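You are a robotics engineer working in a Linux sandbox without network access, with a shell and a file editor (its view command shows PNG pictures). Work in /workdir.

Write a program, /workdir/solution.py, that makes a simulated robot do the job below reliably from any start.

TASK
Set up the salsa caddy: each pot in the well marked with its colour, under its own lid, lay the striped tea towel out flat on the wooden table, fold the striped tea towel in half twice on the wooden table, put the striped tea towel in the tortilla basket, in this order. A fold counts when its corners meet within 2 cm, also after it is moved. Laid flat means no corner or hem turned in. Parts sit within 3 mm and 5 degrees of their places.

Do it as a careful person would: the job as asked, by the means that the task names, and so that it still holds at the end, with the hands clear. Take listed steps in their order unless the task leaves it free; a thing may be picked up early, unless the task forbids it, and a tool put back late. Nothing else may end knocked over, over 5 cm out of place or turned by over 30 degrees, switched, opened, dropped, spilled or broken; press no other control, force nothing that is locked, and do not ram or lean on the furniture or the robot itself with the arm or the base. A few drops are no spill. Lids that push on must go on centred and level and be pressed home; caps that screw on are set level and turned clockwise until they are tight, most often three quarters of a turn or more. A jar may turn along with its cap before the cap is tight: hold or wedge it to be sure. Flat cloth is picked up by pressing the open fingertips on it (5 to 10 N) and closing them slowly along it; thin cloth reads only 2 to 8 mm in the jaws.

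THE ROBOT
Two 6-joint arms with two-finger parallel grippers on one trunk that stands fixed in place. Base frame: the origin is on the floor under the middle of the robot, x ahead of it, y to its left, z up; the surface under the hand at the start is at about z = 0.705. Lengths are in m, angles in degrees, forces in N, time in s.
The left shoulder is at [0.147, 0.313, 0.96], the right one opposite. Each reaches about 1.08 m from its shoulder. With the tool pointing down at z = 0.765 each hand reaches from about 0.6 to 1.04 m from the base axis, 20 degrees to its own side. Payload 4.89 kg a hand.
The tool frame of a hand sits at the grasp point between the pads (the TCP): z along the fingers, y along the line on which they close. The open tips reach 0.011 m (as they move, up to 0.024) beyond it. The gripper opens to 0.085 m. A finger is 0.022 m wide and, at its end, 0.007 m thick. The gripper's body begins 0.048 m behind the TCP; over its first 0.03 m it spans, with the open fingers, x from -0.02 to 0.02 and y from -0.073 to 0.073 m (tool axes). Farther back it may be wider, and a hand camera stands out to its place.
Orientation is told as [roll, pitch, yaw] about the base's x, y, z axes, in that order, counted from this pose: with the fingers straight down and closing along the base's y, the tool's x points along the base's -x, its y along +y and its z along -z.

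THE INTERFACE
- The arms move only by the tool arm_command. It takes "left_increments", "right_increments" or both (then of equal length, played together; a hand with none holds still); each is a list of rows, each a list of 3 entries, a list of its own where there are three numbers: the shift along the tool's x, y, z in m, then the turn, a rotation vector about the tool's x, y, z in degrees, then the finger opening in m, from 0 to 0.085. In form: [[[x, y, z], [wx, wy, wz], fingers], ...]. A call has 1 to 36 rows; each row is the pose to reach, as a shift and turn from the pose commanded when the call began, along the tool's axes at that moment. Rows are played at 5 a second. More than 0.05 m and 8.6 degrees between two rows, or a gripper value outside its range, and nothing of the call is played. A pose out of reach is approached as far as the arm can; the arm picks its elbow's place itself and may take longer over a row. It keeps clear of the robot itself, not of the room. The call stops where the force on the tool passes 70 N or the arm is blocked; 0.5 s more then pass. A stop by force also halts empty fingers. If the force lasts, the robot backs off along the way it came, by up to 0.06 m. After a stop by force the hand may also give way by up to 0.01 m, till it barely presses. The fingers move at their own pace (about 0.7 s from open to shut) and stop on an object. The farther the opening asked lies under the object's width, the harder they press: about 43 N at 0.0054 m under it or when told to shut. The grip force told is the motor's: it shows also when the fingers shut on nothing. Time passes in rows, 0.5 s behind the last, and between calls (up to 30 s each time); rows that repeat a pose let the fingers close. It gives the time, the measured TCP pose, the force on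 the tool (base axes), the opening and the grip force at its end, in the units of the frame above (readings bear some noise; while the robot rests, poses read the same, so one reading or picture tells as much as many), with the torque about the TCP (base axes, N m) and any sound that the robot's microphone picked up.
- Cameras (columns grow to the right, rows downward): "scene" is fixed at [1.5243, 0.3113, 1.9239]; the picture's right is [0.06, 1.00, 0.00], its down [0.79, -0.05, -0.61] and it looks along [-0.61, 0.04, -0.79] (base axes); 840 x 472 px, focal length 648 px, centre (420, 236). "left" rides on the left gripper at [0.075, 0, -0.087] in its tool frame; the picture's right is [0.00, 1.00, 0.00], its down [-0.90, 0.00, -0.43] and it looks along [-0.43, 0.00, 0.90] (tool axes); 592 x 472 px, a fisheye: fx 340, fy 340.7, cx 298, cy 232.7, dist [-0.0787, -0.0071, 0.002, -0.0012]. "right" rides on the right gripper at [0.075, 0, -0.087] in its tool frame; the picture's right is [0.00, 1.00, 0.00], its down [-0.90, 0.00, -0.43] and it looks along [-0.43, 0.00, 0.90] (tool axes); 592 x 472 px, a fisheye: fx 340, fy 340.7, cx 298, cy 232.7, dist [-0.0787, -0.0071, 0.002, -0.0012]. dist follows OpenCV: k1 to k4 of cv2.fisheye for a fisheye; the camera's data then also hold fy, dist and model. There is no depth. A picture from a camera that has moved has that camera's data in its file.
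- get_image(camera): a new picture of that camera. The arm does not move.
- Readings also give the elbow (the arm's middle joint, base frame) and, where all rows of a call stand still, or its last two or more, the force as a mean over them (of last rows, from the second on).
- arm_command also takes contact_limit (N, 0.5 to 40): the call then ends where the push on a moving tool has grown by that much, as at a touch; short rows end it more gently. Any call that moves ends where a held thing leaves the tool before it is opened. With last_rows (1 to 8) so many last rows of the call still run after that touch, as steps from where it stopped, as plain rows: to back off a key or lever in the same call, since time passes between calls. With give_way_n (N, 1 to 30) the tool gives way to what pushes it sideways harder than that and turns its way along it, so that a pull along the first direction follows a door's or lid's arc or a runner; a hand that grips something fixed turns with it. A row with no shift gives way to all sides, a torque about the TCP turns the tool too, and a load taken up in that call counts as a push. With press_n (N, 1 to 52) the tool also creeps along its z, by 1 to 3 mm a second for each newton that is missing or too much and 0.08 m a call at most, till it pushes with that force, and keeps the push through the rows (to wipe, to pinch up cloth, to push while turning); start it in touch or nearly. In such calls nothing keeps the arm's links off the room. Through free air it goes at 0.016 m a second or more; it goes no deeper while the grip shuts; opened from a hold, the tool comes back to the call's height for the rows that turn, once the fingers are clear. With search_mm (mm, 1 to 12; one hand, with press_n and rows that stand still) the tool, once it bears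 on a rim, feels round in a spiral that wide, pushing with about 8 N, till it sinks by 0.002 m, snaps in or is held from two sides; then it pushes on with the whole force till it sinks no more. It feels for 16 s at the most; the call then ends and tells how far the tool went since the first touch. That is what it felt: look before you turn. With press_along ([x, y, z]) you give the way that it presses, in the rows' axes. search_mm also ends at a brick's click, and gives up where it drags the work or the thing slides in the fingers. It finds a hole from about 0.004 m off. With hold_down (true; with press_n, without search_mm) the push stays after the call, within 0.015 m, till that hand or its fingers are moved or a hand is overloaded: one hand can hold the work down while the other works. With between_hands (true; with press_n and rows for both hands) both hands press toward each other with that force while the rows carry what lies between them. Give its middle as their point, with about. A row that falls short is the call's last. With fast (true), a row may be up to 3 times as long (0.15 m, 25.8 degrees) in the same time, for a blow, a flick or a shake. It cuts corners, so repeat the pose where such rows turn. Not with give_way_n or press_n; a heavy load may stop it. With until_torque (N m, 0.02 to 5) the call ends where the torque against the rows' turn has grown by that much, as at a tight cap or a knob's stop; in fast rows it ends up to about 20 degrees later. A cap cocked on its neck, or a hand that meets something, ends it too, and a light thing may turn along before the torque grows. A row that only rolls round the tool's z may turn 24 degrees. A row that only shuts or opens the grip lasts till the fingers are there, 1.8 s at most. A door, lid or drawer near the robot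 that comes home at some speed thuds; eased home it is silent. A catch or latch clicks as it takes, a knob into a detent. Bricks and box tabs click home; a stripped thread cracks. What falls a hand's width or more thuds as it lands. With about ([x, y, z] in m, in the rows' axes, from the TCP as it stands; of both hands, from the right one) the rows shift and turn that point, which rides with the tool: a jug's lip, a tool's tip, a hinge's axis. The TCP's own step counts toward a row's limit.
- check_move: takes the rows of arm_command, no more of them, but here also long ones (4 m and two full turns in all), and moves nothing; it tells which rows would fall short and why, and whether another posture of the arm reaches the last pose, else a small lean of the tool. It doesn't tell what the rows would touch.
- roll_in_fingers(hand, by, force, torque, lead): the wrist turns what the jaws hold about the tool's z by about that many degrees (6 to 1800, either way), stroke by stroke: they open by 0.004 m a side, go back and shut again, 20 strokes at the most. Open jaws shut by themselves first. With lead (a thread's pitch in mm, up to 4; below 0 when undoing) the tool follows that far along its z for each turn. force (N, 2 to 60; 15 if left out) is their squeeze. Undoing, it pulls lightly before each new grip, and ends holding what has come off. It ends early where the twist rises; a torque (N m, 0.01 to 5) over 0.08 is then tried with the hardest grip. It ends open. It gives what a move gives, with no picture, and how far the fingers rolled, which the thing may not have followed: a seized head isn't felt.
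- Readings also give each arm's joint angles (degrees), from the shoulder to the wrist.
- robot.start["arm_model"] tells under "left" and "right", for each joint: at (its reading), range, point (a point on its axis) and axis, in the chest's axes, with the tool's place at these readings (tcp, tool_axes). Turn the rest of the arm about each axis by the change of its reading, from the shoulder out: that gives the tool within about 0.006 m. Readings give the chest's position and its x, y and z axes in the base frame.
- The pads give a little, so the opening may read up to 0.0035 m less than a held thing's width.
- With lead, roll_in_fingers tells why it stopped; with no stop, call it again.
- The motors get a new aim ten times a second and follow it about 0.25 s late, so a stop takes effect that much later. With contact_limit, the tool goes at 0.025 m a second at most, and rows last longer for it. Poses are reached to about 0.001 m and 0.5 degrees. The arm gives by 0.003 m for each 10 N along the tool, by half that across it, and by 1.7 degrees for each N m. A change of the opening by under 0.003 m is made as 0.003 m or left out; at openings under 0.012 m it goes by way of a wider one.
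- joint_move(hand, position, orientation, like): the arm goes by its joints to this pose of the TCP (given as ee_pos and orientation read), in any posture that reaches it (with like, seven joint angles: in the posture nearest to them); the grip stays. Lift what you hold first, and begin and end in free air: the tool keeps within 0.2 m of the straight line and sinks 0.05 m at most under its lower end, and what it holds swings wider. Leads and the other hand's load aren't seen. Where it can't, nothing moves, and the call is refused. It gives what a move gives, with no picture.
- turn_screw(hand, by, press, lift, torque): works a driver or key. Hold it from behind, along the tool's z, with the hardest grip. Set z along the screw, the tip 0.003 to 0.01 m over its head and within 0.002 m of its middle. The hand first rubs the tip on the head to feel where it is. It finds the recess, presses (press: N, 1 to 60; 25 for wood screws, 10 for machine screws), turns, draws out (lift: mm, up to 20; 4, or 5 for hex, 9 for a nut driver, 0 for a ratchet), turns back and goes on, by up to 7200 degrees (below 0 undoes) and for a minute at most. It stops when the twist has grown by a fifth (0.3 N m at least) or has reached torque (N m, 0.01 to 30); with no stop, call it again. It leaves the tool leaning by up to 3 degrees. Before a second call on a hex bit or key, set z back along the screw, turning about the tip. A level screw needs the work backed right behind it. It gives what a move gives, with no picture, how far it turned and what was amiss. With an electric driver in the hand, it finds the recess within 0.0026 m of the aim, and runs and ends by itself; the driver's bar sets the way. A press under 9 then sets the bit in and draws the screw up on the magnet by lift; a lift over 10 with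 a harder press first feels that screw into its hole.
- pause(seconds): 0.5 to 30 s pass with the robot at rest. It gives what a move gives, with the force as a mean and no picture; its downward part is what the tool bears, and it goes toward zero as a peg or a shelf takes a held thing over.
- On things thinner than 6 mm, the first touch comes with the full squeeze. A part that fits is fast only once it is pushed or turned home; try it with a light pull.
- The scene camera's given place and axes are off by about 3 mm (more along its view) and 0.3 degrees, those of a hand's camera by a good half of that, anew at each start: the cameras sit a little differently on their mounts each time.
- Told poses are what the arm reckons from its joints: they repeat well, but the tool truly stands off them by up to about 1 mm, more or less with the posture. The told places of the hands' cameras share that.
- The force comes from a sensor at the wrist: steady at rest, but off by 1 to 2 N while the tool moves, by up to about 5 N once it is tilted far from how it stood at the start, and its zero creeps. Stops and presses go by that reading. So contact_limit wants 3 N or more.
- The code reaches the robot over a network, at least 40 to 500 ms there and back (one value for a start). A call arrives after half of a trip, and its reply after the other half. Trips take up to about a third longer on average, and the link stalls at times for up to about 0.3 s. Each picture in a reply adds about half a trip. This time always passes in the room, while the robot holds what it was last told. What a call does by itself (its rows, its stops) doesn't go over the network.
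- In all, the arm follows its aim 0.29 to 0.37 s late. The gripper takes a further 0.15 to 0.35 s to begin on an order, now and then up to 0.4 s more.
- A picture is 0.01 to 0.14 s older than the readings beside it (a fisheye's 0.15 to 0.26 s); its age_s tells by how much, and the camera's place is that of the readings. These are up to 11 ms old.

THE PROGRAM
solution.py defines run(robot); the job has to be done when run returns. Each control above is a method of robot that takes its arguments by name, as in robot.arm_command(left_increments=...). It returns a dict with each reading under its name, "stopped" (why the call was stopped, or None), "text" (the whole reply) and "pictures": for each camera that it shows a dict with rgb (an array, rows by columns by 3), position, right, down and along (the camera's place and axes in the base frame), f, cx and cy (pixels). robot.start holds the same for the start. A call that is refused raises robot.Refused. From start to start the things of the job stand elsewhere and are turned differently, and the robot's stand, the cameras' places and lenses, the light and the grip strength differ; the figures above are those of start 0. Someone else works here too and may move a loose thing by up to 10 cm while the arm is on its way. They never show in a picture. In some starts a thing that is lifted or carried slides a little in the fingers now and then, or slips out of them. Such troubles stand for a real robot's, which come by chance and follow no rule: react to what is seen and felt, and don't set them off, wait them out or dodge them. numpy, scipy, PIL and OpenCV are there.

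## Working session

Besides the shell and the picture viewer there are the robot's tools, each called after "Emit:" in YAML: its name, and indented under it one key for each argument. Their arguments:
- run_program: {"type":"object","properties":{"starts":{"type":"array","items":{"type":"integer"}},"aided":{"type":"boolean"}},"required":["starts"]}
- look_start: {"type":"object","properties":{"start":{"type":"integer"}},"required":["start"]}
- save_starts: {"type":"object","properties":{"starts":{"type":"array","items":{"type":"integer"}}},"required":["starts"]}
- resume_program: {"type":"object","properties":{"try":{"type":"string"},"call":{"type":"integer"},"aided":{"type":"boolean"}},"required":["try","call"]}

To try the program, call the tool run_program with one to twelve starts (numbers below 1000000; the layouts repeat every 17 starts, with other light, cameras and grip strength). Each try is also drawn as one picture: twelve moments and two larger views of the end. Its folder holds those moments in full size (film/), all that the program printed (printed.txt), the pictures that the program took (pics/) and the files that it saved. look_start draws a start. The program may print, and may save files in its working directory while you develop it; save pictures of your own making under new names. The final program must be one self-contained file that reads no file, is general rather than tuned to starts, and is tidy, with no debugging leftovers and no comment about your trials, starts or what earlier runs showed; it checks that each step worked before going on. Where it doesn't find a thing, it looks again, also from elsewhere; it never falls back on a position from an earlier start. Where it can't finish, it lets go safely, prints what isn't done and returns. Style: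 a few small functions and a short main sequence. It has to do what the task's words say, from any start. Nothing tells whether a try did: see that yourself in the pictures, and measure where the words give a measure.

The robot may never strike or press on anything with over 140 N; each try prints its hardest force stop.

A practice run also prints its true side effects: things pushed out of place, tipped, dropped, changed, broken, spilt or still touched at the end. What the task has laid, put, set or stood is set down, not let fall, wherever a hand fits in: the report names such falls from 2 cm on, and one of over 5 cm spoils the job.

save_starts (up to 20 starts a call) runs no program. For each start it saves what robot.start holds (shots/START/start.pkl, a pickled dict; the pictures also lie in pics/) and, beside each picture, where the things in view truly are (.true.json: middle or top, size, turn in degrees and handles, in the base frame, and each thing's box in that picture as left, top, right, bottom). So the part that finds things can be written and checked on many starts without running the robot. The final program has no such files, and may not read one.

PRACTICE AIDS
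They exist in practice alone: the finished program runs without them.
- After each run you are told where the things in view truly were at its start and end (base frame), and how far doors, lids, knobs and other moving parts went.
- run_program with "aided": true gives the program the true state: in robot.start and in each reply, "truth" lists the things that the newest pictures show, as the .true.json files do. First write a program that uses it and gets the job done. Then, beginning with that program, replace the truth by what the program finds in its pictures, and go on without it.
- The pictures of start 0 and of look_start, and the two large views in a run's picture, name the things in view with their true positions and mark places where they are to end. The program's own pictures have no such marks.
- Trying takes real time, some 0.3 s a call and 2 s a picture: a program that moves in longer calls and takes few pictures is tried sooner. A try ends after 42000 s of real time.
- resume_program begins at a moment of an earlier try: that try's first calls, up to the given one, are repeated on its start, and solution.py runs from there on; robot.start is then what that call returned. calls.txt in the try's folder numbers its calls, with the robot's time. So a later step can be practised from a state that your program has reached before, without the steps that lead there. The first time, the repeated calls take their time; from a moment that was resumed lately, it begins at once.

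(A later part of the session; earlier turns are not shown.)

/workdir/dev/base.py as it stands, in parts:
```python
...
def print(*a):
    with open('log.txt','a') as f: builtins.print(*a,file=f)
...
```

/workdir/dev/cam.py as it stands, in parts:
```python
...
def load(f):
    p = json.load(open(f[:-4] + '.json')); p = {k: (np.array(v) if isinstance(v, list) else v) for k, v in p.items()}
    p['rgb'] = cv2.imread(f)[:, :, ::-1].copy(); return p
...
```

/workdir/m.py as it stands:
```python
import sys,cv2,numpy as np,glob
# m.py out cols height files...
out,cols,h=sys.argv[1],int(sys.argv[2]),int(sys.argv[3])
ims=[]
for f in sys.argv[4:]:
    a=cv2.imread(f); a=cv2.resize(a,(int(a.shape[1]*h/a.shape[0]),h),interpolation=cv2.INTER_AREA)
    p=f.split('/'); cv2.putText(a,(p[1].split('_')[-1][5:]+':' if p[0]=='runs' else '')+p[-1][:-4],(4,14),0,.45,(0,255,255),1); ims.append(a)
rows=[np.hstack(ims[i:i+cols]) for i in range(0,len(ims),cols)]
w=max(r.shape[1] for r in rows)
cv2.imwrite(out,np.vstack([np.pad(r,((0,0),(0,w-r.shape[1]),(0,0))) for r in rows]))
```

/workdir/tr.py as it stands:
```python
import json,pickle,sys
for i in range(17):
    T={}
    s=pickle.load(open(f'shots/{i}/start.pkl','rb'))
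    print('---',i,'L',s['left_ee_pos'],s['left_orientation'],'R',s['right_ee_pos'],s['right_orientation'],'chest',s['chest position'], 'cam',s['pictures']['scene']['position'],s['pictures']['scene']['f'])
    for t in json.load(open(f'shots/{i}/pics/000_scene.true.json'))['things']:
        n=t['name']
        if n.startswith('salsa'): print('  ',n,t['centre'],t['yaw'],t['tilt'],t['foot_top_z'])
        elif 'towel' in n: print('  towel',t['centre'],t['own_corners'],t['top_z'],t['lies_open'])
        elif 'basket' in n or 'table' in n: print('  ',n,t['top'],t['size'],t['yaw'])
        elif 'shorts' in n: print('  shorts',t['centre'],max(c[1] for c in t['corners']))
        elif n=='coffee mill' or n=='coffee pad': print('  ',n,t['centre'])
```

View /workdir/start0/pics/000_scene.png

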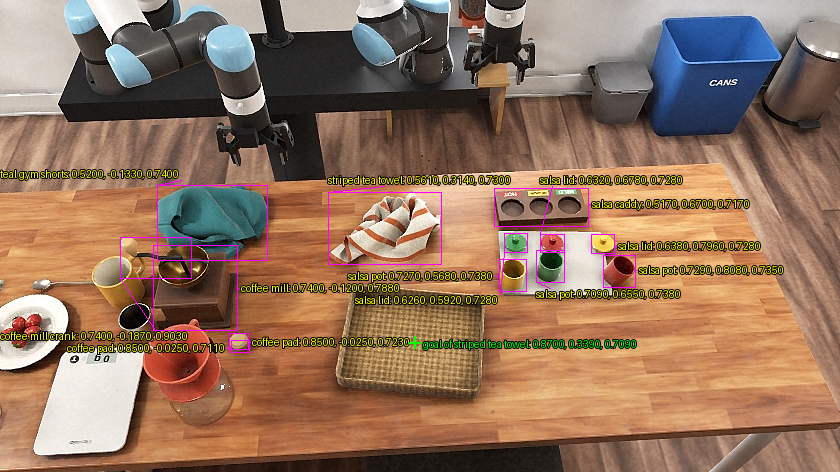

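View /workdir/runs/004_start11/film.png

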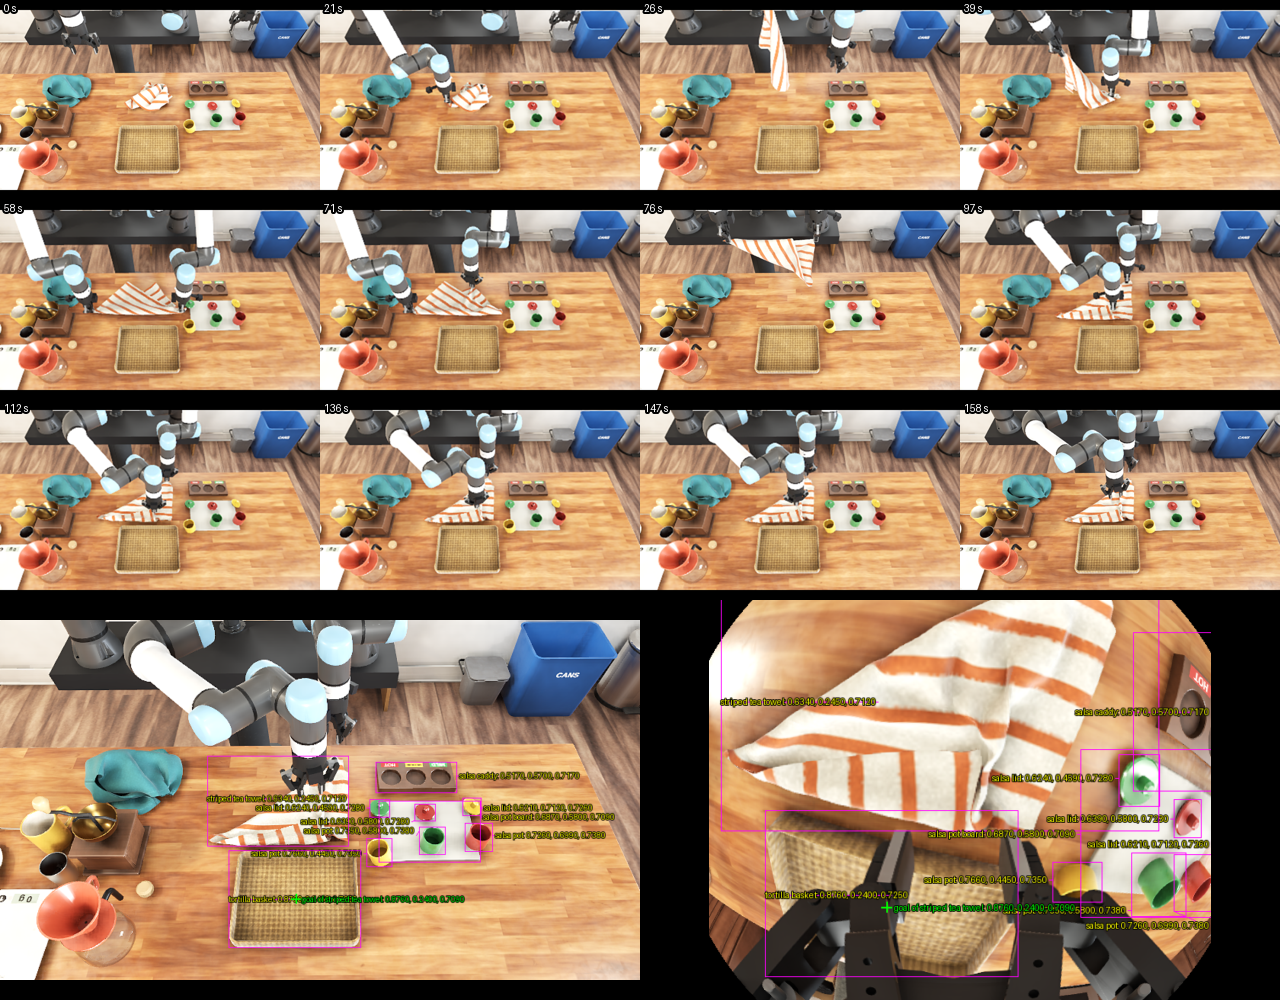

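```bash
cd /workdir && python3 tr.py | head -60; python3 -c "
import json
print(json.dumps(json.load(open('shots/0/pics/000_scene.true.json')),indent=0)[:6000].replace('\n',' '))"
```

```text
--- 0 L [0.425, 0.5446, 1.0395] [0.0, 0.0, 0.0] R [0.559, 0.04, 0.9634] [0.0, -0.1, 0.0] chest [0.0, -0.0001, 0.9601] cam [1.5243 0.3113 1.9239] 648.4
   salsa pot [0.709, 0.655, 0.738] 2.0 0 [0.714, 0.762]
   salsa lid [0.626, 0.592, 0.728] -94.0 0 [0.714, 0.743]
   salsa pot [0.727, 0.568, 0.738] 96.0 0 [0.714, 0.762]
   salsa lid [0.638, 0.796, 0.728] -56.0 0 [0.714, 0.743]
   salsa pot [0.729, 0.808, 0.735] -21.0 15 [0.703, 0.767]
   salsa lid [0.632, 0.678, 0.728] -94.0 0 [0.714, 0.743]
  towel [0.561, 0.314, 0.73] [[0.536, 0.28, 0.706], [0.52, 0.426, 0.706], [0.589, 0.386, 0.706], [0.626, 0.153, 0.706]] 0.783 0.23
   wooden table [0.736, 0.014, 0.705] [0.7, 2.319] 0.0
   tortilla basket [0.87, 0.339, 0.709] [0.278, 0.214] -99.0
  shorts [0.52, -0.133, 0.74] -0.012
   coffee mill [0.74, -0.12, 0.788]
   salsa caddy [0.517, 0.67, 0.717] -90.0 0 [0.705, 0.729]
   coffee pad [0.85, -0.025, 0.723]
   coffee pad [0.85, -0.025, 0.711]
--- 1 L [0.5578, 0.4548, 0.9755] [0.0, 0.0, 0.0] R [0.5608, -0.0042, 0.9767] [0.0, 0.0, 0.0] chest [0.0, 0.0001, 0.9599] cam [ 1.1731 -0.3982  1.51  ] 527.7
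   salsa pot [0.835, 0.53, 0.738] -90.0 0 [0.714, 0.762]
   salsa lid [0.746, 0.4, 0.727] 36.0 22 [0.699, 0.755]
   salsa pot [0.835, 0.444, 0.738] -90.0 0 [0.714, 0.762]
   salsa lid [0.752, 0.609, 0.728] -80.0 0 [0.714, 0.743]
   salsa pot [0.835, 0.616, 0.738] -90.0 0 [0.714, 0.762]
   salsa lid [0.739, 0.53, 0.728] -90.0 0 [0.714, 0.743]
  towel [0.657, 0.198, 0.732] [[0.635, 0.168, 0.706], [0.633, 0.309, 0.706], [0.696, 0.272, 0.726], [0.679, 0.057, 0.706]] 0.778 0.18
   wooden table [0.836, -0.136, 0.705] [0.7, 2.319] 0.0
   tortilla basket [0.961, 0.187, 0.709] [0.278, 0.214] -96.0
   salsa caddy [0.617, 0.52, 0.717] -90.0 0 [0.705, 0.729]
   salsa pot board [0.787, 0.53, 0.709] -90.0 0 [0.705, 0.714]
  shorts [0.62, -0.283, 0.74] -0.162
   coffee mill [0.84, -0.27, 0.788]
--- 2 L [0.4859, 0.5499, 0.9499] [-0.1, 0.0, 0.0] R [0.5593, 0.0428, 1.0268] [0.0, 0.0, 0.0] chest [-0.0, 0.0, 0.96] cam [ 0.9472 -0.4635  1.4848] 561.2
   salsa pot [0.735, 0.63, 0.738] -90.0 0 [0.714, 0.762]
   salsa lid [0.639, 0.544, 0.728] -90.0 0 [0.714, 0.743]
   salsa pot [0.716, 0.495, 0.735] -168.0 16 [0.703, 0.767]
   salsa lid [0.637, 0.769, 0.725] -113.0 15 [0.702, 0.748]
   salsa pot [0.755, 0.721, 0.738] -54.0 0 [0.714, 0.762]
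   salsa lid [0.624, 0.647, 0.728] -161.0 0 [0.714, 0.743]
  towel [0.65, 0.265, 0.735] [[0.64, 0.231, 0.706], [0.638, 0.375, 0.711], [0.686, 0.345, 0.716], [0.655, 0.111, 0.706]] 0.78 0.19
   wooden table [0.736, -0.036, 0.705] [0.7, 2.319] 0.0
   tortilla basket [0.828, 0.291, 0.709] [0.278, 0.214] -85.0
   salsa caddy [0.517, 0.62, 0.717] -90.0 0 [0.705, 0.729]
   salsa pot board [0.687, 0.63, 0.709] -90.0 0 [0.705, 0.714]
  shorts [0.52, -0.183, 0.74] -0.062
   coffee mill [0.74, -0.17, 0.788]
   coffee pad [0.85, -0.075, 0.723]
--- 3 L [0.4946, 0.4907, 0.9908] [-0.1, 0.0, 0.0] R [0.6401, -0.081, 0.9926] [0.0, 0.0, 0.0] chest [-0.0001, -0.0, 0.96] cam [1.2267 0.8786 1.5031] 475.6
   salsa pot [0.844, 0.578, 0.738] -93.0 0 [0.714, 0.762]
   salsa lid [0.744, 0.497, 0.728] -93.0 0 [0.714, 0.743]
   salsa pot [0.824, 0.488, 0.738] 5.0 0 [0.714, 0.762]
   salsa lid [0.769, 0.674, 0.728] -80.0 0 [0.714, 0.743]
   salsa pot [0.849, 0.664, 0.738] -93.0 0 [0.714, 0.762]
   salsa lid [0.729, 0.573, 0.728] 91.0 0 [0.714, 0.743]
  towel [0.715, 0.18, 0.733] [[0.696, 0.145, 0.706], [0.665, 0.281, 0.706], [0.729, 0.262, 0.711], [0.722, 0.032, 0.706]] 0.801 0.22
   wooden table [0.836, -0.087, 0.705] [0.7, 2.319] 0.0
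   tortilla basket [0.944, 0.252, 0.709] [0.278, 0.214] -80.0
  shorts [0.62, -0.233, 0.74] -0.112
   salsa caddy [0.617, 0.57, 0.717] -90.0 0 [0.705, 0.729]
   coffee mill [0.84, -0.22, 0.788]
   coffee pad [0.95, -0.125, 0.723]
   coffee pad [0.95, -0.125, 0.711]
--- 4 L [0.3195, 0.7225, 0.9594] [-0.1, 0.0, 0.0] R [0.5604, -0.0011, 1.0324] [0.0, 0.0, 0.0] chest [-0.0001, -0.0, 0.9601] cam [1.3367 0.0179 1.6141] 550.0
{ "time_s": 0.0, "things": [ { "name": "salsa pot", "centre": [ 0.709, 0.655, 0.738 ], "size": [ 0.054, 0.054, 0.048 ], "yaw": 2.0, "tilt": 0, "foot_top_z": [ 0.714, 0.762 ], "box": [ 536, 250, 564, 282 ] }, { "name": "salsa lid", "centre": [ 0.626, 0.592, 0.728 ], "size": [ 0.054, 0.054, 0.029 ], "yaw": -94.0, "tilt": 0, "foot_top_z": [ 0.714, 0.743 ], "box": [ 504, 233, 527, 252 ] }, { "name": "salsa pot", "centre": [ 0.727, 0.568, 0.738 ], "size": [ 0.054, 0.054, 0.048 ], "yaw": 96.0, "tilt": 0, "foot_top_z": [ 0.714, 0.762 ], "box": [ 499, 259, 526, 291 ] }, { "name": "salsa lid", "centre": [ 0.638, 0.796, 0.728 ], "size": [ 0.054, 0.054, 0.029 ], "yaw": -56.0, "tilt": 0, "foot_top_z": [ 0.714, 0.743 ], "box": [ 591, 234, 614, 253 ] }, { "name": "salsa pot", "centre": [ 0.729, 0.808, 0.735 ], "size": [ 0.054, 0.054, 0.048 ], "yaw": -21.0, "tilt": 15, "foot_top_z": [ 0.703, 0.767 ], "box": [ 603, 255, 635, 287 ] }, { "name": "salsa lid", "centre": [ 0.632, 0.678, 0.728 ], "size": [ 0.054, 0.054, 0.029 ], "yaw": -94.0, "tilt": 0, "foot_top_z": [ 0.714, 0.743 ], "box": [ 540, 234, 564, 252 ] }, { "name": "striped tea towel", "centre": [ 0.561, 0.314, 0.73 ], "corners": [ [ 0.52, 0.426, 0.706 ], [ 0.48, 0.351, 0.746 ], [ 0.626, 0.153, 0.706 ], [ 0.654, 0.326, 0.706 ] ], "top_z": 0.783, "own_corners": [ [ 0.536, 0.28, 0.706 ], [ 0.52, 0.426, 0.706 ], [ 0.589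, 0.386, 0.706 ], [ 0.626, 0.153, 0.706 ] ], "lies_open": 0.23, "box": [ 328, 192, 441, 264 ] }, { "name": "wooden table", "top": [ 0.736, 0.014, 0.705 ], "size": [ 0.7, 2.319 ], "yaw": 0.0 }, { "name": "tortilla basket", "top": [ 0.87, 0.339, 0.709 ], "size": [ 0.278, 0.214 ], "yaw": -99.0 }, { "name": "teal gym shorts", "centre": [ 0.52, -0.133, 0.74 ], "corners": [ [ 0.569, -0.012, 0.707 ], [ 0.441, -0.014, 0.709 ], [ 0.48, -0.248, 0.706 ], [ 0.61, -0.202, 0.748 ] ], "top_z": 0.827, "own_corners": [ [ 0.569, -0.144, 0.706 ], [ 0.564, -0.027, 0.706 ], [ 0.453, -0.014, 0.71 ], [ 0.43, -0.162, 0.707 ] ], "lies_open": 0.18, "neck": [ 0.499, -0.056, 0.706 ], "box": [ 157, 185, 267, 260 ] }, { "name": "coffee mill crank", "centre": [ 0.74, -0.187, 0.903 ], "handles": [ [ 0.74, -0.205, 0.921 ] ], "moves": "turns", "axis": [ 0.0, 0.0, -1.0 ], "pivot": [ 0.74, -0.12, 0.875 ], "now": 0.0, "shut_open": [ 0.0, 360.0 ], "box": [ 120, 237, 191, 278 ] }, { "name": "coffee mill", "centre": [ 0.74, -0.12, 0.788 ], "size": [ 0.14, 0.14, 0.166 ], "yaw": -90.0, "tilt": 0, "foot_top_z": [ 0.705, 0.871 ], "box": [ 153, 245, 237, 330 ] }, { "name": "coffee mill drawer", "centre": [ 0.718, -0.12, 0.737 ], "handles": [ [ 0.659, -0.12, 0.742 ] ], "moves": "slides", "axis": [ -1.0, 0.0, 0.0 ], "now": 0.0, "shut_open": [ 0.0, 0.075 ] }, { "name": "salsa caddy", "centre": [ 0.517, 0.67, 0.717 ], "size": [ 0.215, 0.094, 0.024 ], "yaw": -90.0, "tilt": 0, "foot_top_z": [ 0.705, 0.729 ], "box": [ 494, 188, 588, 226 ] }, { "name": "coffee pad", "centre": [ 0.85, -0.025, 0.723 ], "size": [ 0.039, 0.039, 0.012 ], "yaw": 0.0, "tilt": 0, "foot_top_z": [ 0.717, 0.729 ], "box": [ 229, 333, 248, 349 ] }, { "name": "coffee pad", "centre": [ 0.85, -0.025, 0.711 ], "size": [ 0.039, 0.039, 0.012 ], "yaw": 0.0, "tilt":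 0, "foot_top_z": [ 0.705, 0.717 ], "box": [ 231, 340, 249, 352 ] } ] }
```

```bash
cd /workdir && python3 m.py viz/a.png 3 472 shots/{1,2,3,5,7,9}/pics/000_left.png; python3 tr.py | grep -E "^---|salsa|basket" | cut -c1-90 | sed -n 35,200p
```

```text
   salsa pot [0.849, 0.664, 0.738] -93.0 0 [0.714, 0.762]
   salsa lid [0.729, 0.573, 0.728] 91.0 0 [0.714, 0.743]
   tortilla basket [0.944, 0.252, 0.709] [0.278, 0.214] -80.0
   salsa caddy [0.617, 0.57, 0.717] -90.0 0 [0.705, 0.729]
--- 4 L [0.3195, 0.7225, 0.9594] [-0.1, 0.0, 0.0] R [0.5604, -0.0011, 1.0324] [0.0, 0.0, 0
   salsa pot [0.785, 0.58, 0.738] -90.0 0 [0.714, 0.762]
   salsa lid [0.689, 0.494, 0.728] -90.0 0 [0.714, 0.743]
   salsa pot [0.785, 0.494, 0.738] -90.0 0 [0.714, 0.762]
   salsa lid [0.661, 0.715, 0.725] 174.0 17 [0.703, 0.748]
   salsa pot [0.788, 0.656, 0.738] -117.0 0 [0.714, 0.762]
   salsa lid [0.689, 0.58, 0.728] -90.0 0 [0.714, 0.743]
   tortilla basket [0.892, 0.253, 0.709] [0.278, 0.214] -99.0
   salsa caddy [0.567, 0.57, 0.717] -90.0 0 [0.705, 0.729]
--- 5 L [0.5682, 0.4723, 0.9948] [-0.1, 0.1, 0.0] R [0.5606, -0.0014, 0.9867] [0.0, 0.0, 0
   salsa pot [0.668, 0.537, 0.738] 88.0 0 [0.714, 0.762]
   salsa lid [0.574, 0.394, 0.726] -50.0 19 [0.7, 0.752]
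   salsa pot [0.686, 0.415, 0.738] -78.0 0 [0.714, 0.762]
   salsa lid [0.568, 0.658, 0.726] 167.0 21 [0.701, 0.752]
   salsa pot [0.668, 0.665, 0.736] 127.0 19 [0.701, 0.771]
   salsa lid [0.57, 0.539, 0.728] -133.0 0 [0.714, 0.743]
   tortilla basket [0.79, 0.19, 0.709] [0.278, 0.214] -87.0
   salsa pot board [0.635, 0.531, 0.709] -87.0 0 [0.705, 0.714]
   salsa caddy [0.467, 0.52, 0.717] -90.0 0 [0.705, 0.729]
--- 6 L [0.4609, 0.6303, 1.0462] [0.0, 0.1, 0.1] R [0.5602, -0.0196, 1.0174] [0.0, 0.0, 0.
   salsa pot [0.737, 0.612, 0.738] -93.0 0 [0.714, 0.762]
   salsa lid [0.643, 0.516, 0.728] -67.0 0 [0.714, 0.743]
   salsa pot [0.748, 0.507, 0.738] 168.0 0 [0.714, 0.762]
   salsa lid [0.652, 0.727, 0.728] -26.0 0 [0.714, 0.743]
   salsa pot [0.752, 0.727, 0.738] 32.0 0 [0.714, 0.762]
   salsa lid [0.658, 0.635, 0.728] -1.0 0 [0.714, 0.743]
   tortilla basket [0.842, 0.288, 0.709] [0.278, 0.214] -78.0
   salsa caddy [0.517, 0.62, 0.717] -90.0 0 [0.705, 0.729]
   salsa pot board [0.689, 0.615, 0.709] -93.0 0 [0.705, 0.714]
--- 7 L [0.4089, 0.5047, 1.0346] [0.0, 0.0, 0.0] R [0.5549, 0.0815, 0.9952] [0.1, -0.1, 0.
   salsa pot [0.735, 0.63, 0.738] -90.0 0 [0.714, 0.762]
   salsa lid [0.677, 0.514, 0.728] 101.0 0 [0.714, 0.743]
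   salsa pot [0.757, 0.524, 0.738] -99.0 0 [0.714, 0.762]
   salsa lid [0.65, 0.721, 0.728] -100.0 0 [0.714, 0.743]
   salsa pot [0.734, 0.727, 0.738] 57.0 0 [0.714, 0.762]
   salsa lid [0.619, 0.637, 0.728] -12.0 0 [0.714, 0.743]
   tortilla basket [0.828, 0.291, 0.709] [0.278, 0.214] -82.0
   salsa caddy [0.517, 0.62, 0.717] -90.0 0 [0.705, 0.729]
--- 8 L [0.5459, 0.5366, 1.0233] [0.0, 0.0, 0.0] R [0.5596, -0.0268, 1.0473] [0.0, 0.0, 0.
   salsa pot [0.685, 0.623, 0.738] 18.0 0 [0.714, 0.762]
   salsa lid [0.602, 0.464, 0.728] 112.0 0 [0.714, 0.743]
   salsa pot [0.713, 0.458, 0.738] -118.0 0 [0.714, 0.762]
   salsa lid [0.589, 0.666, 0.728] -90.0 0 [0.714, 0.743]
   salsa pot [0.696, 0.7, 0.738] 4.0 0 [0.714, 0.762]
   salsa lid [0.589, 0.58, 0.728] -90.0 0 [0.714, 0.743]
   tortilla basket [0.802, 0.242, 0.709] [0.278, 0.214] -81.0
   salsa caddy [0.467, 0.57, 0.717] -90.0 0 [0.705, 0.729]
   salsa pot board [0.637, 0.58, 0.709] -90.0 0 [0.705, 0.714]
--- 9 L [0.5116, 0.4186, 1.0039] [0.0, 0.0, 0.0] R [0.56, -0.0012, 0.958] [0.0, 0.0, 0.0] 
   salsa pot [0.786, 0.537, 0.738] -91.0 0 [0.714, 0.762]
   salsa lid [0.669, 0.428, 0.728] 15.0 0 [0.714, 0.743]
   salsa pot [0.794, 0.42, 0.738] -109.0 0 [0.714, 0.762]
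   salsa lid [0.68, 0.649, 0.728] -58.0 0 [0.714, 0.743]
   salsa pot [0.776, 0.634, 0.738] -45.0 0 [0.714, 0.762]
   salsa lid [0.69, 0.538, 0.728] -91.0 0 [0.714, 0.743]
   tortilla basket [0.886, 0.213, 0.709] [0.278, 0.214] -87.0
   salsa caddy [0.567, 0.52, 0.717] -90.0 0 [0.705, 0.729]
   salsa pot board [0.738, 0.537, 0.709] -91.0 0 [0.705, 0.714]
--- 10 L [0.5021, 0.461, 1.0182] [0.0, -0.1, 0.1] R [0.6415, -0.079, 0.9976] [0.1, 0.0, 0.
   salsa pot [0.84, 0.526, 0.738] -90.0 0 [0.714, 0.762]
   salsa lid [0.757, 0.396, 0.727] 8.0 22 [0.701, 0.752]
   salsa pot [0.877, 0.407, 0.738] -101.0 0 [0.714, 0.762]
   salsa lid [0.749, 0.641, 0.728] -177.0 0 [0.714, 0.743]
   salsa pot [0.84, 0.612, 0.738] -90.0 0 [0.714, 0.762]
   salsa lid [0.742, 0.552, 0.728] 23.0 0 [0.714, 0.743]
   tortilla basket [0.941, 0.186, 0.709] [0.278, 0.214] -94.0
   salsa caddy [0.617, 0.52, 0.717] -90.0 0 [0.705, 0.729]
   salsa pot board [0.792, 0.526, 0.709] -90.0 0 [0.705, 0.714]
--- 11 L [0.2944, 0.7388, 0.9577] [0.0, -0.1, 0.0] R [0.5602, -0.0249, 1.0449] [0.0, 0.0, 
   salsa pot [0.735, 0.58, 0.738] -90.0 0 [0.714, 0.762]
   salsa lid [0.624, 0.459, 0.728] -40.0 0 [0.714, 0.743]
   salsa pot [0.766, 0.445, 0.735] 34.0 17 [0.702, 0.769]
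   salsa lid [0.621, 0.712, 0.726] -20.0 19 [0.701, 0.751]
   salsa pot [0.726, 0.699, 0.738] -149.0 0 [0.714, 0.762]
   salsa lid [0.639, 0.58, 0.728] -90.0 0 [0.714, 0.743]
   tortilla basket [0.876, 0.24, 0.709] [0.278, 0.214] -90.0
   salsa caddy [0.517, 0.57, 0.717] -90.0 0 [0.705, 0.729]
--- 12 L [0.4347, 0.5472, 0.9804] [0.0, 0.1, 0.2] R [0.4721, 0.0431, 0.9871] [0.0, 0.0, 0.
   salsa pot [0.785, 0.615, 0.738] 134.0 0 [0.714, 0.762]
   salsa lid [0.668, 0.45, 0.726] 179.0 21 [0.703, 0.75]
   salsa pot [0.78, 0.519, 0.738] -5.0 0 [0.714, 0.762]
   salsa lid [0.689, 0.666, 0.728] -90.0 0 [0.714, 0.743]
   salsa pot [0.793, 0.7, 0.738] -11.0 0 [0.714, 0.762]
   salsa lid [0.689, 0.58, 0.728] -90.0 0 [0.714, 0.743]
   tortilla basket [0.889, 0.25, 0.709] [0.278, 0.214] -84.0
   salsa caddy [0.567, 0.57, 0.717] -90.0 0 [0.705, 0.729]
   salsa pot board [0.737, 0.58, 0.709] -90.0 0 [0.705, 0.714]
--- 13 L [0.6183, 0.4731, 1.0085] [0.0, 0.0, 0.0] R [0.6432, -0.0661, 0.9617] [0.0, 0.0, 0
   salsa pot [0.835, 0.58, 0.738] -90.0 0 [0.714, 0.762]
   salsa lid [0.714, 0.475, 0.728] 2.0 0 [0.714, 0.743]
   salsa pot [0.825, 0.442, 0.735] -44.0 14 [0.702, 0.767]
   salsa lid [0.739, 0.666, 0.728] -90.0 0 [0.714, 0.743]
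   salsa pot [0.819, 0.721, 0.734] -65.0 13 [0.703, 0.766]
   salsa lid [0.739, 0.58, 0.728] -90.0 0 [0.714, 0.743]
   tortilla basket [0.938, 0.233, 0.709] [0.278, 0.214] -98.0
   salsa caddy [0.617, 0.57, 0.717] -90.0 0 [0.705, 0.729]
   salsa pot board [0.787, 0.58, 0.709] -90.0 0 [0.705, 0.714]
--- 14 L [0.3182, 0.7553, 1.0163] [0.0, 0.0, 0.0] R [0.5606, -0.0113, 1.0089] [0.0, 0.0, 0
   salsa pot [0.785, 0.63, 0.738] -90.0 0 [0.714, 0.762]
   salsa lid [0.689, 0.544, 0.728] -90.0 0 [0.714, 0.743]
   salsa pot [0.764, 0.553, 0.738] 26.0 0 [0.714, 0.762]
   salsa lid [0.718, 0.761, 0.726] -48.0 20 [0.699, 0.753]
   salsa pot [0.803, 0.765, 0.735] -173.0 17 [0.704, 0.767]
   salsa lid [0.689, 0.63, 0.728] -90.0 0 [0.714, 0.743]
   tortilla basket [0.924, 0.313, 0.709] [0.278, 0.214] -102.0
   salsa caddy [0.567, 0.62, 0.717] -90.0 0 [0.705, 0.729]
--- 15 L [0.4949, 0.4949, 1.0388] [-0.2, -0.1, 0.3] R [0.5606, 0.0132, 1.0044] [0.0, -0.1,
   salsa pot [0.775, 0.627, 0.738] -92.0 0 [0.714, 0.762]
   salsa lid [0.676, 0.545, 0.728] -92.0 0 [0.714, 0.743]
   salsa pot [0.769, 0.525, 0.738] 1.0 0 [0.714, 0.762]
   salsa lid [0.665, 0.745, 0.728] -157.0 0 [0.714, 0.743]
   salsa pot [0.799, 0.768, 0.734] -102.0 13 [0.704, 0.765]
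   salsa lid [0.706, 0.624, 0.728] -178.0 0 [0.714, 0.743]
   tortilla basket [0.89, 0.309, 0.709] [0.278, 0.214] -78.0
   salsa caddy [0.567, 0.62, 0.717] -90.0 0 [0.705, 0.729]
   salsa pot board [0.727, 0.629, 0.709] -92.0 0 [0.705, 0.714]
--- 16 L [0.5147, 0.4232, 1.0551] [0.0, 0.0, 0.0] R [0.6436, -0.0638, 0.9528] [0.0, 0.0, 0
   salsa pot [0.737, 0.487, 0.738] -91.0 0 [0.714, 0.762]
   salsa lid [0.64, 0.403, 0.728] -91.0 0 [0.714, 0.743]
   salsa pot [0.743, 0.392, 0.738] -41.0 0 [0.714, 0.762]
   salsa lid [0.642, 0.575, 0.728] -91.0 0 [0.714, 0.743]
   salsa pot [0.752, 0.628, 0.734] -118.0 13 [0.703, 0.766]
   salsa lid [0.641, 0.489, 0.728] -91.0 0 [0.714, 0.743]
   tortilla basket [0.872, 0.19, 0.709] [0.278, 0.214] -90.0
   salsa caddy [0.517, 0.52, 0.717] -90.0 0 [0.705, 0.729]
```

View /workdir/viz/a.png

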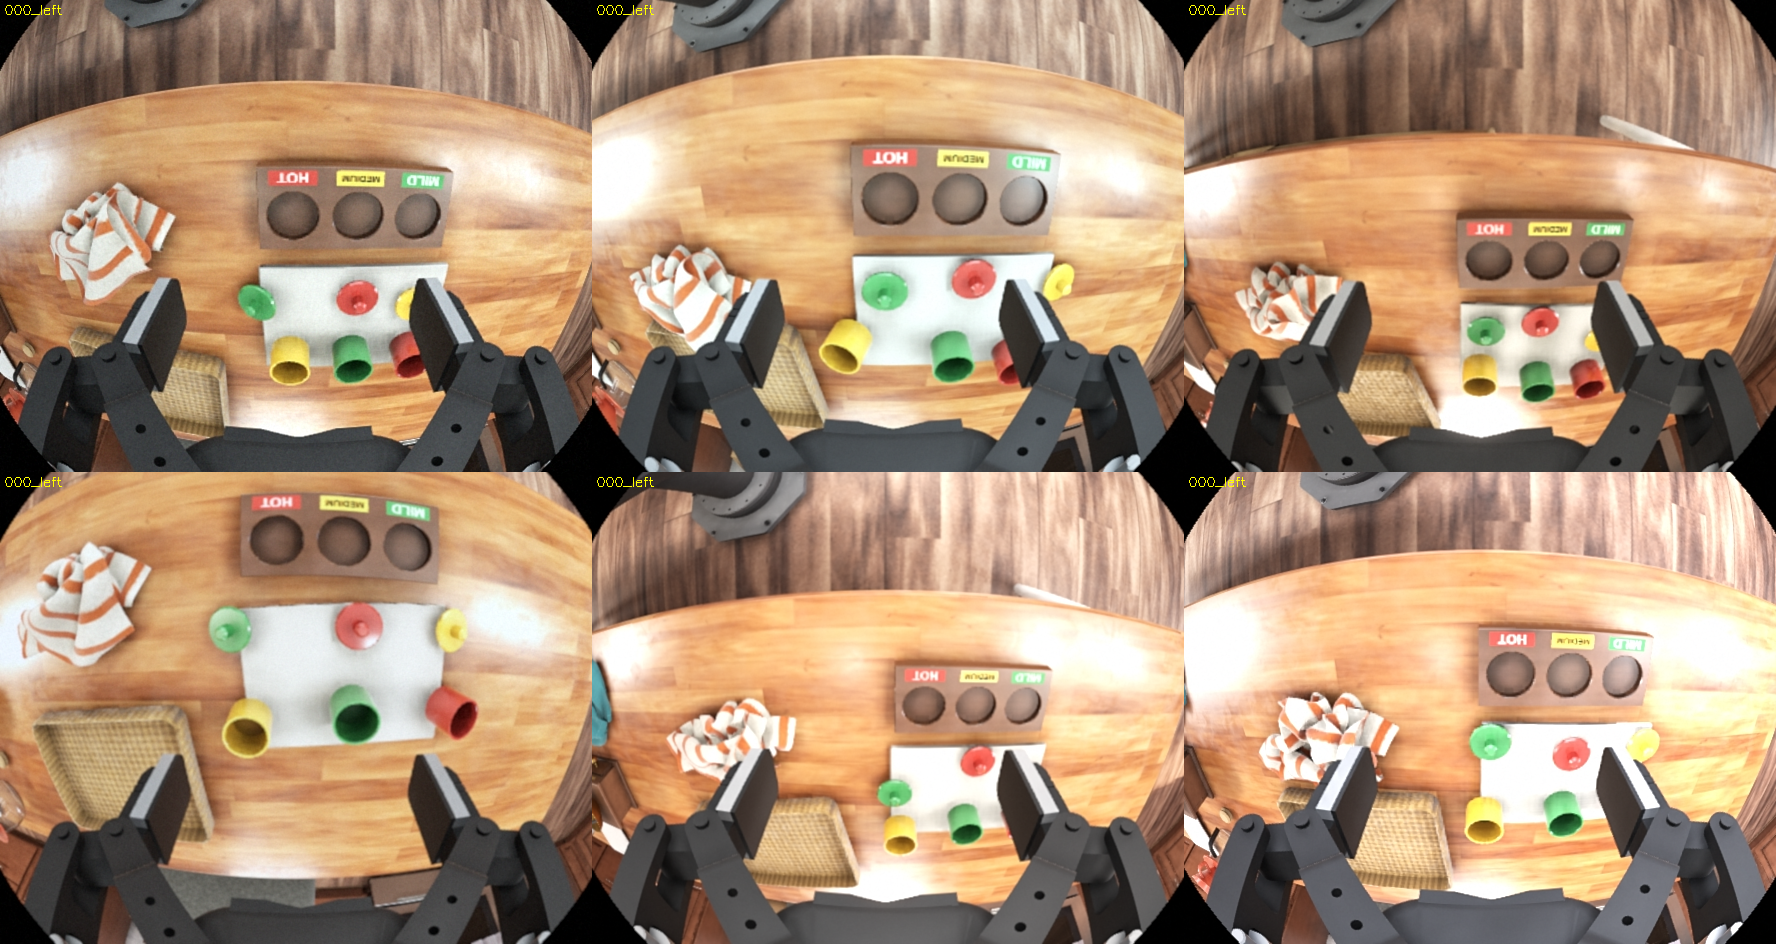

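```bash
cd /workdir && for s in 0 16 14 1 8 11; do echo == $s; grep -E "TOWEL|^t=" runs/004_start$s/log.txt | sed -E 's/real=[0-9.]+ //; s/aim=\[[^]]*\] //; s/ stop=None//; s/ sides.*open/ open/; s/, /,/g' | awk '/TOWEL/{print prev; print} {prev=$0}' | grep -v '^$' | cut -c1-170 | head -22; done | head -120
```

```text
== 0
   TOWEL [[0.536,0.28,0.706],[0.52,0.426,0.706],[0.589,0.386,0.706],[0.626,0.153,0.706]] open 0.23 top 0.783
   TOWEL [[0.536,0.28,0.706],[0.52,0.426,0.706],[0.589,0.386,0.706],[0.626,0.153,0.706]] open 0.23 top 0.783
   TOWEL [[0.536,0.28,0.706],[0.52,0.426,0.706],[0.589,0.386,0.706],[0.626,0.153,0.706]] open 0.23 top 0.783
t=13.4 right at=[0.6165,0.1794,0.7676] o=[-0.3,-0.1,110.1] F=[-0.2,0.1,-0.8] open=0.0011 g=42.3
   TOWEL [[0.536,0.28,0.706],[0.52,0.426,0.706],[0.589,0.386,0.706],[0.621,0.144,0.749]] open 0.24 top 0.78
t=21.2 right at=[0.5377,0.1348,1.0173] o=[0.5,-15.0,90.1] F=[0.1,-0.3,-0.5] open=0.0007 g=42.8
   TOWEL [[0.537,0.097,0.72],[0.571,0.318,0.706],[0.488,0.176,0.709],[0.521,0.113,0.994]] open 0.18 top 0.994
t=34.6 left at=[0.5655,0.2904,0.7698] o=[-0.1,-0.1,-100.7] F=[0.0,-0.7,-0.7] open=0.0014 g=43.0
   TOWEL [[0.525,0.101,0.717],[0.558,0.315,0.706],[0.488,0.177,0.71],[0.523,0.109,0.986]] open 0.19 top 0.993
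t=36.5 left at=[0.5652,0.2905,0.7899] o=[-0.1,-0.1,-100.7] F=[0.3,-0.1,-0.6] open=0.0403 g=0.1
   TOWEL [[0.531,0.104,0.717],[0.558,0.316,0.706],[0.488,0.177,0.71],[0.523,0.109,0.986]] open 0.2 top 0.993
t=48.3 left at=[0.5535,0.2838,0.7699] o=[-0.1,0.1,-96.9] F=[0.1,-0.6,-0.7] open=0.0025 g=42.3
   TOWEL [[0.505,0.095,0.719],[0.549,0.321,0.706],[0.487,0.169,0.71],[0.522,0.11,0.988]] open 0.19 top 0.993
t=50.1 left at=[0.5536,0.2836,0.7899] o=[-0.1,0.1,-96.9] F=[0.5,0.1,-0.8] open=0.0403 g=0.0
   TOWEL [[0.512,0.094,0.719],[0.548,0.321,0.706],[0.487,0.169,0.71],[0.522,0.11,0.987]] open 0.2 top 0.993
t=61.9 left at=[0.5449,0.2855,0.7699] o=[-0.3,0.2,-93.9] F=[0.5,-0.3,-1.4] open=0.0043 g=8.0
   TOWEL [[0.511,0.088,0.72],[0.536,0.317,0.706],[0.487,0.168,0.711],[0.523,0.109,0.986]] open 0.19 top 0.993
t=67.5 right at=[0.4882,0.0401,1.0281] o=[0.2,0.2,90.2] F=[0.2,0.6,-0.2] open=0.0007 g=42.7
   TOWEL [[0.501,-0.008,0.73],[0.528,0.294,0.706],[0.488,0.152,0.707],[0.472,0.01,1.003]] open 0.26 top 1.006
t=75.3 left at=[0.585,0.4254,0.9271] o=[-0.1,-0.2,-39.6] F=[-0.1,0.4,-0.2] open=0.04 g=0.1
   TOWEL [[0.437,-0.025,0.706],[0.528,0.293,0.706],[0.493,0.151,0.706],[0.657,0.004,0.717]] open 0.36 top 0.75
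   TOWEL [[0.437,-0.025,0.706],[0.528,0.293,0.706],[0.493,0.151,0.706],[0.657,0.004,0.717]] open 0.36 top 0.75
== 16
   TOWEL [[0.574,0.172,0.706],[0.567,0.314,0.706],[0.615,0.276,0.706],[0.62,0.043,0.706]] open 0.21 top 0.779
   TOWEL [[0.574,0.172,0.706],[0.567,0.314,0.706],[0.615,0.276,0.706],[0.62,0.043,0.706]] open 0.21 top 0.779
   TOWEL [[0.574,0.172,0.706],[0.567,0.314,0.706],[0.615,0.276,0.706],[0.62,0.043,0.706]] open 0.21 top 0.779
t=13.4 right at=[0.6159,0.0707,0.7685] o=[0.0,-0.1,99.3] F=[0.6,-0.1,-0.3] open=0.0 g=31.4
   TOWEL [[0.574,0.172,0.706],[0.567,0.314,0.706],[0.61,0.271,0.706],[0.598,0.039,0.706]] open 0.22 top 0.78
t=15.2 right at=[0.6153,0.0706,0.7882] o=[0.0,-0.1,99.3] F=[0.8,0.1,-0.3] open=0.04 g=0.0
   TOWEL [[0.574,0.172,0.706],[0.567,0.314,0.706],[0.61,0.271,0.706],[0.598,0.039,0.706]] open 0.22 top 0.78
t=26.9 right at=[0.5963,0.0708,0.7687] o=[0.0,0.2,91.4] F=[0.3,0.5,-0.4] open=0.0 g=26.4 stop=stopped in row 2 (right hand): the held thing left the tool;
   TOWEL [[0.574,0.172,0.706],[0.567,0.314,0.706],[0.61,0.271,0.706],[0.584,0.036,0.706]] open 0.22 top 0.78
t=28.6 right at=[0.5964,0.0708,0.7889] o=[0.0,0.2,91.4] F=[0.3,-0.1,-0.3] open=0.04 g=0.0
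   TOWEL [[0.574,0.172,0.706],[0.567,0.314,0.706],[0.61,0.271,0.706],[0.584,0.036,0.706]] open 0.22 top 0.78
t=35.5 right at=[0.5867,0.0722,0.7684] o=[0.0,0.1,86.7] F=[0.5,0.0,-0.6] open=0.0008 g=42.4
   TOWEL [[0.574,0.172,0.706],[0.567,0.314,0.706],[0.611,0.271,0.706],[0.566,0.037,0.706]] open 0.22 top 0.78
t=44.6 right at=[0.5367,-0.0166,1.016] o=[-0.1,-15.2,90.0] F=[0.5,-0.1,1.3] open=0.0 g=35.4
   TOWEL [[0.574,0.172,0.706],[0.567,0.314,0.706],[0.611,0.27,0.706],[0.567,0.036,0.706]] open 0.23 top 0.779
t=56.7 left at=[0.5639,0.2857,0.7711] o=[0.0,0.0,-95.4] F=[0.1,-0.1,-0.4] open=0.0024 g=44.2
   TOWEL [[0.572,0.171,0.706],[0.553,0.313,0.706],[0.607,0.273,0.706],[0.571,0.039,0.706]] open 0.22 top 0.779
t=58.5 left at=[0.564,0.2855,0.7913] o=[0.0,0.0,-95.4] F=[-0.1,-0.8,-0.5] open=0.0404 g=0.1
   TOWEL [[0.572,0.171,0.706],[0.553,0.313,0.706],[0.608,0.276,0.707],[0.572,0.039,0.706]] open 0.23 top 0.777
t=69.4 left at=[0.5505,0.281,0.7728] o=[-0.2,-0.3,-92.8] F=[0.4,-0.1,-0.7] open=0.0028 g=20.3
   TOWEL [[0.571,0.171,0.706],[0.546,0.312,0.706],[0.601,0.284,0.706],[0.574,0.04,0.706]] open 0.23 top 0.78
t=71.1 left at=[0.5505,0.2811,0.7931] o=[-0.3,-0.3,-92.8] F=[0.3,-0.1,-1.2] open=0.0396 g=0.0
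== 14
   TOWEL [[0.64,0.226,0.706],[0.582,0.36,0.706],[0.641,0.321,0.706],[0.636,0.078,0.706]] open 0.22 top 0.799
   TOWEL [[0.64,0.226,0.706],[0.582,0.36,0.706],[0.641,0.321,0.706],[0.636,0.078,0.706]] open 0.22 top 0.799
   TOWEL [[0.64,0.226,0.706],[0.582,0.36,0.706],[0.641,0.321,0.706],[0.636,0.078,0.706]] open 0.22 top 0.799
t=12.6 right at=[0.6343,0.106,0.7688] o=[0.0,0.0,93.8] F=[0.6,-0.9,-0.1] open=0.0 g=24.3 stop=stopped in row 2 (right hand): the held thing left the tool;
   TOWEL [[0.64,0.226,0.706],[0.582,0.36,0.706],[0.645,0.32,0.706],[0.617,0.08,0.706]] open 0.22 top 0.799
t=14.2 right at=[0.6339,0.1056,0.7885] o=[0.0,0.0,93.8] F=[0.1,-0.1,-0.2] open=0.04 g=0.1
   TOWEL [[0.64,0.226,0.706],[0.582,0.36,0.706],[0.645,0.32,0.706],[0.617,0.08,0.706]] open 0.22 top 0.799
t=19.1 right at=[0.6184,0.1125,0.7684] o=[0.1,-0.2,87.2] F=[0.3,-0.5,-0.2] open=0.0 g=22.3
   TOWEL [[0.639,0.227,0.706],[0.582,0.36,0.706],[0.656,0.319,0.706],[0.596,0.084,0.706]] open 0.22 top 0.798
t=20.6 right at=[0.6182,0.1121,0.7885] o=[0.2,-0.2,87.2] F=[0.8,-0.9,-0.2] open=0.04 g=0.0
   TOWEL [[0.639,0.227,0.706],[0.582,0.36,0.706],[0.656,0.319,0.706],[0.596,0.084,0.706]] open 0.22 top 0.798
t=30.9 right at=[0.601,0.1188,0.7686] o=[0.0,0.3,80.4] F=[0.4,-0.1,0.1] open=0.0 g=2.4
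   TOWEL [[0.638,0.227,0.706],[0.582,0.36,0.706],[0.68,0.313,0.706],[0.572,0.089,0.706]] open 0.22 top 0.789
t=39.5 right at=[0.5859,0.085,1.0162] o=[0.4,-14.7,89.9] F=[0.3,-0.8,-0.4] open=0.0 g=24.5
   TOWEL [[0.638,0.227,0.706],[0.582,0.36,0.706],[0.68,0.313,0.706],[0.572,0.089,0.706]] open 0.22 top 0.789
t=46.3 left at=[0.5821,0.3317,0.7678] o=[0.0,0.0,-89.2] F=[-0.1,0.4,-0.6] open=0.0015 g=26.7
   TOWEL [[0.638,0.227,0.706],[0.563,0.344,0.712],[0.684,0.314,0.706],[0.572,0.089,0.706]] open 0.22 top 0.787
t=47.8 left at=[0.5825,0.3318,0.7878] o=[0.0,0.0,-89.2] F=[0.0,0.1,-0.7] open=0.0405 g=0.0
   TOWEL [[0.638,0.227,0.706],[0.568,0.35,0.706],[0.684,0.314,0.706],[0.572,0.089,0.706]] open 0.22 top 0.787
t=53.4 left at=[0.5694,0.3179,0.7675] o=[0.2,0.0,-85.9] F=[0.7,0.4,-0.4] open=0.0 g=20.2 stop=stopped in row 2 (left hand): the held thing left the tool; 
   TOWEL [[0.638,0.227,0.706],[0.553,0.35,0.709],[0.685,0.314,0.706],[0.572,0.089,0.706]] open 0.23 top 0.786
t=54.9 left at=[0.5695,0.3182,0.7874] o=[0.1,0.0,-85.9] F=[0.0,0.4,-0.8] open=0.04 g=0.1
== 1
   TOWEL [[0.635,0.168,0.706],[0.633,0.309,0.706],[0.696,0.272,0.726],[0.679,0.057,0.706]] open 0.18 top 0.778
   TOWEL [[0.635,0.168,0.706],[0.633,0.309,0.706],[0.696,0.272,0.726],[0.679,0.057,0.706]] open 0.18 top 0.778
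   TOWEL [[0.635,0.168,0.706],[0.633,0.309,0.706],[0.696,0.272,0.726],[0.679,0.057,0.706]] open 0.18 top 0.778
t=13.6 right at=[0.6755,0.0844,0.7693] o=[0.1,0.1,97.3] F=[0.0,0.9,-0.9] open=0.0041 g=2.3
   TOWEL [[0.635,0.168,0.706],[0.632,0.309,0.706],[0.703,0.264,0.722],[0.655,0.062,0.725]] open 0.17 top 0.775
t=21.1 right at=[0.6373,-0.0153,1.018] o=[0.3,-14.6,89.8] F=[-0.2,0.2,0.1] open=0.0041 g=2.6
   TOWEL [[0.676,-0.009,0.706],[0.651,0.143,0.707],[0.603,-0.042,0.8],[0.592,0.007,0.897]] open 0.15 top 1.016
t=29.2 left at=[0.6477,0.1147,0.7668] o=[-0.2,0.0,-95.2] F=[0.5,-0.5,0.0] open=0.0 g=14.1
   TOWEL [[0.67,-0.014,0.706],[0.648,0.148,0.707],[0.602,-0.035,0.798],[0.592,0.007,0.896]] open 0.15 top 1.016
t=30.9 left at=[0.6479,0.1148,0.787] o=[-0.2,0.0,-95.2] F=[0.0,0.1,0.4] open=0.04 g=0.1
   TOWEL [[0.67,-0.014,0.706],[0.648,0.148,0.707],[0.602,-0.035,0.798],[0.591,0.007,0.897]] open 0.15 top 1.016
t=42.0 left at=[0.6448,0.1162,0.7675] o=[0.1,0.2,-94.3] F=[0.3,0.0,-0.1] open=0.0023 g=25.0
   TOWEL [[0.67,-0.014,0.706],[0.64,0.147,0.746],[0.603,-0.038,0.798],[0.592,0.007,0.897]] open 0.12 top 1.016
t=45.9 right at=[0.5861,-0.1057,1.029] o=[0.4,-0.6,90.0] F=[-0.4,12.8,-0.3] open=0.0029 g=25.3
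   TOWEL [[0.613,0.069,0.747],[0.579,0.386,1.002],[0.614,0.109,0.889],[0.576,-0.143,0.904]] open 0.13 top 1.017
t=54.0 left at=[0.6862,0.2739,0.9262] o=[-0.2,0.0,-40.2] F=[0.3,0.3,0.3] open=0.0403 g=0.0
   TOWEL [[0.578,0.072,0.706],[0.863,-0.183,0.706],[0.702,-0.025,0.706],[0.717,-0.191,0.706]] open 0.37 top 0.782
   TOWEL [[0.578,0.072,0.706],[0.863,-0.183,0.706],[0.702,-0.025,0.706],[0.717,-0.191,0.706]] open 0.37 top 0.782
   TOWEL [[0.578,0.072,0.706],[0.863,-0.183,0.706],[0.702,-0.025,0.706],[0.717,-0.191,0.706]] open 0.37 top 0.782
t=62.4 left at=[0.7287,-0.034,0.808] o=[0.0,0.1,-16.6] F=[-0.3,0.0,-0.2] open=0.0 g=20.7
   TOWEL [[0.577,0.071,0.706],[0.873,-0.175,0.706],[0.7,-0.023,0.706],[0.718,-0.189,0.706]] open 0.38 top 0.778
t=64.1 left at=[0.7285,-0.034,0.8284] o=[0.0,0.1,-16.6] F=[-0.1,0.2,0.1] open=0.04 g=0.1
== 8
   TOWEL [[0.586,0.158,0.706],[0.581,0.313,0.706],[0.641,0.274,0.706],[0.611,0.032,0.706]] open 0.2 top 0.787
   TOWEL [[0.586,0.158,0.706],[0.581,0.313,0.706],[0.641,0.274,0.706],[0.611,0.032,0.706]] open 0.2 top 0.787
   TOWEL [[0.586,0.158,0.706],[0.581,0.313,0.706],[0.641,0.274,0.706],[0.611,0.032,0.706]] open 0.2 top 0.787
t=14.3 right at=[0.6097,0.0598,0.77] o=[0.1,-0.2,92.1] F=[0.0,0.1,-0.1] open=0.0024 g=42.0
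   TOWEL [[0.586,0.156,0.706],[0.581,0.313,0.706],[0.658,0.267,0.706],[0.629,0.028,0.706]] open 0.19 top 0.785
t=15.9 right at=[0.6098,0.0599,0.7903] o=[0.1,-0.2,92.1] F=[0.6,-0.2,-0.1] open=0.0405 g=0.0
   TOWEL [[0.586,0.156,0.706],[0.581,0.313,0.706],[0.659,0.266,0.706],[0.631,0.023,0.71]] open 0.21 top 0.785
t=25.2 right at=[0.6254,0.0549,0.7701] o=[0.0,0.4,99.0] F=[0.5,0.0,0.0] open=0.0015 g=41.5
   TOWEL [[0.586,0.155,0.706],[0.582,0.313,0.706],[0.672,0.253,0.706],[0.643,0.021,0.707]] open 0.21 top 0.783
t=26.8 right at=[0.6262,0.0546,0.7895] o=[0.0,0.4,99.0] F=[0.0,0.0,0.3] open=0.0408 g=0.0
   TOWEL [[0.586,0.155,0.706],[0.583,0.313,0.706],[0.671,0.255,0.706],[0.651,0.021,0.71]] open 0.22 top 0.783
t=37.1 right at=[0.641,0.0561,0.7689] o=[0.2,0.0,105.0] F=[-0.1,-0.8,0.0] open=0.0 g=8.8 stop=stopped in row 2 (right hand): the held thing left the tool;
   TOWEL [[0.586,0.155,0.706],[0.583,0.313,0.706],[0.671,0.257,0.706],[0.665,0.027,0.71]] open 0.22 top 0.783
t=46.0 right at=[0.4862,0.0334,1.0197] o=[0.1,-15.0,90.2] F=[0.1,0.4,0.7] open=0.0 g=33.2
   TOWEL [[0.586,0.155,0.706],[0.583,0.313,0.706],[0.671,0.257,0.706],[0.665,0.027,0.71]] open 0.22 top 0.783
t=53.2 left at=[0.574,0.2863,0.7681] o=[0.2,0.0,-109.3] F=[0.0,-0.4,-0.3] open=0.0015 g=30.7
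   TOWEL [[0.586,0.155,0.706],[0.581,0.308,0.753],[0.669,0.261,0.706],[0.665,0.027,0.71]] open 0.23 top 0.782
t=56.5 right at=[0.4361,-0.0618,1.0301] o=[-0.2,0.0,90.1] F=[0.4,0.4,0.5] open=0.0 g=33.5
   TOWEL [[0.496,0.365,0.706],[0.436,0.431,1.014],[0.431,0.311,0.725],[0.595,0.274,0.71]] open 0.17 top 1.018
t=64.1 left at=[0.5365,0.3228,0.9279] o=[-0.3,0.4,-39.8] F=[-0.1,0.3,-0.2] open=0.0396 g=0.1
   TOWEL [[0.496,0.365,0.706],[0.625,0.419,0.733],[0.442,0.293,0.718],[0.594,0.277,0.71]] open 0.26 top 0.766
   TOWEL [[0.496,0.365,0.706],[0.625,0.419,0.733],[0.442,0.293,0.718],[0.594,0.277,0.71]] open 0.26 top 0.766
== 11
   TOWEL [[0.554,0.218,0.706],[0.563,0.37,0.706],[0.601,0.304,0.706],[0.604,0.1,0.706]] open 0.22 top 0.778
   TOWEL [[0.554,0.218,0.706],[0.563,0.37,0.706],[0.601,0.304,0.706],[0.604,0.1,0.706]] open 0.22 top 0.778
   TOWEL [[0.554,0.218,0.706],[0.563,0.37,0.706],[0.601,0.304,0.706],[0.604,0.1,0.706]] open 0.22 top 0.778
t=13.6 right at=[0.6,0.1278,0.7676] o=[-0.2,-0.2,98.8] F=[-0.3,-0.2,-0.3] open=0.0 g=17.6 stop=stopped in row 2 (right hand): the held thing left the tool;
```

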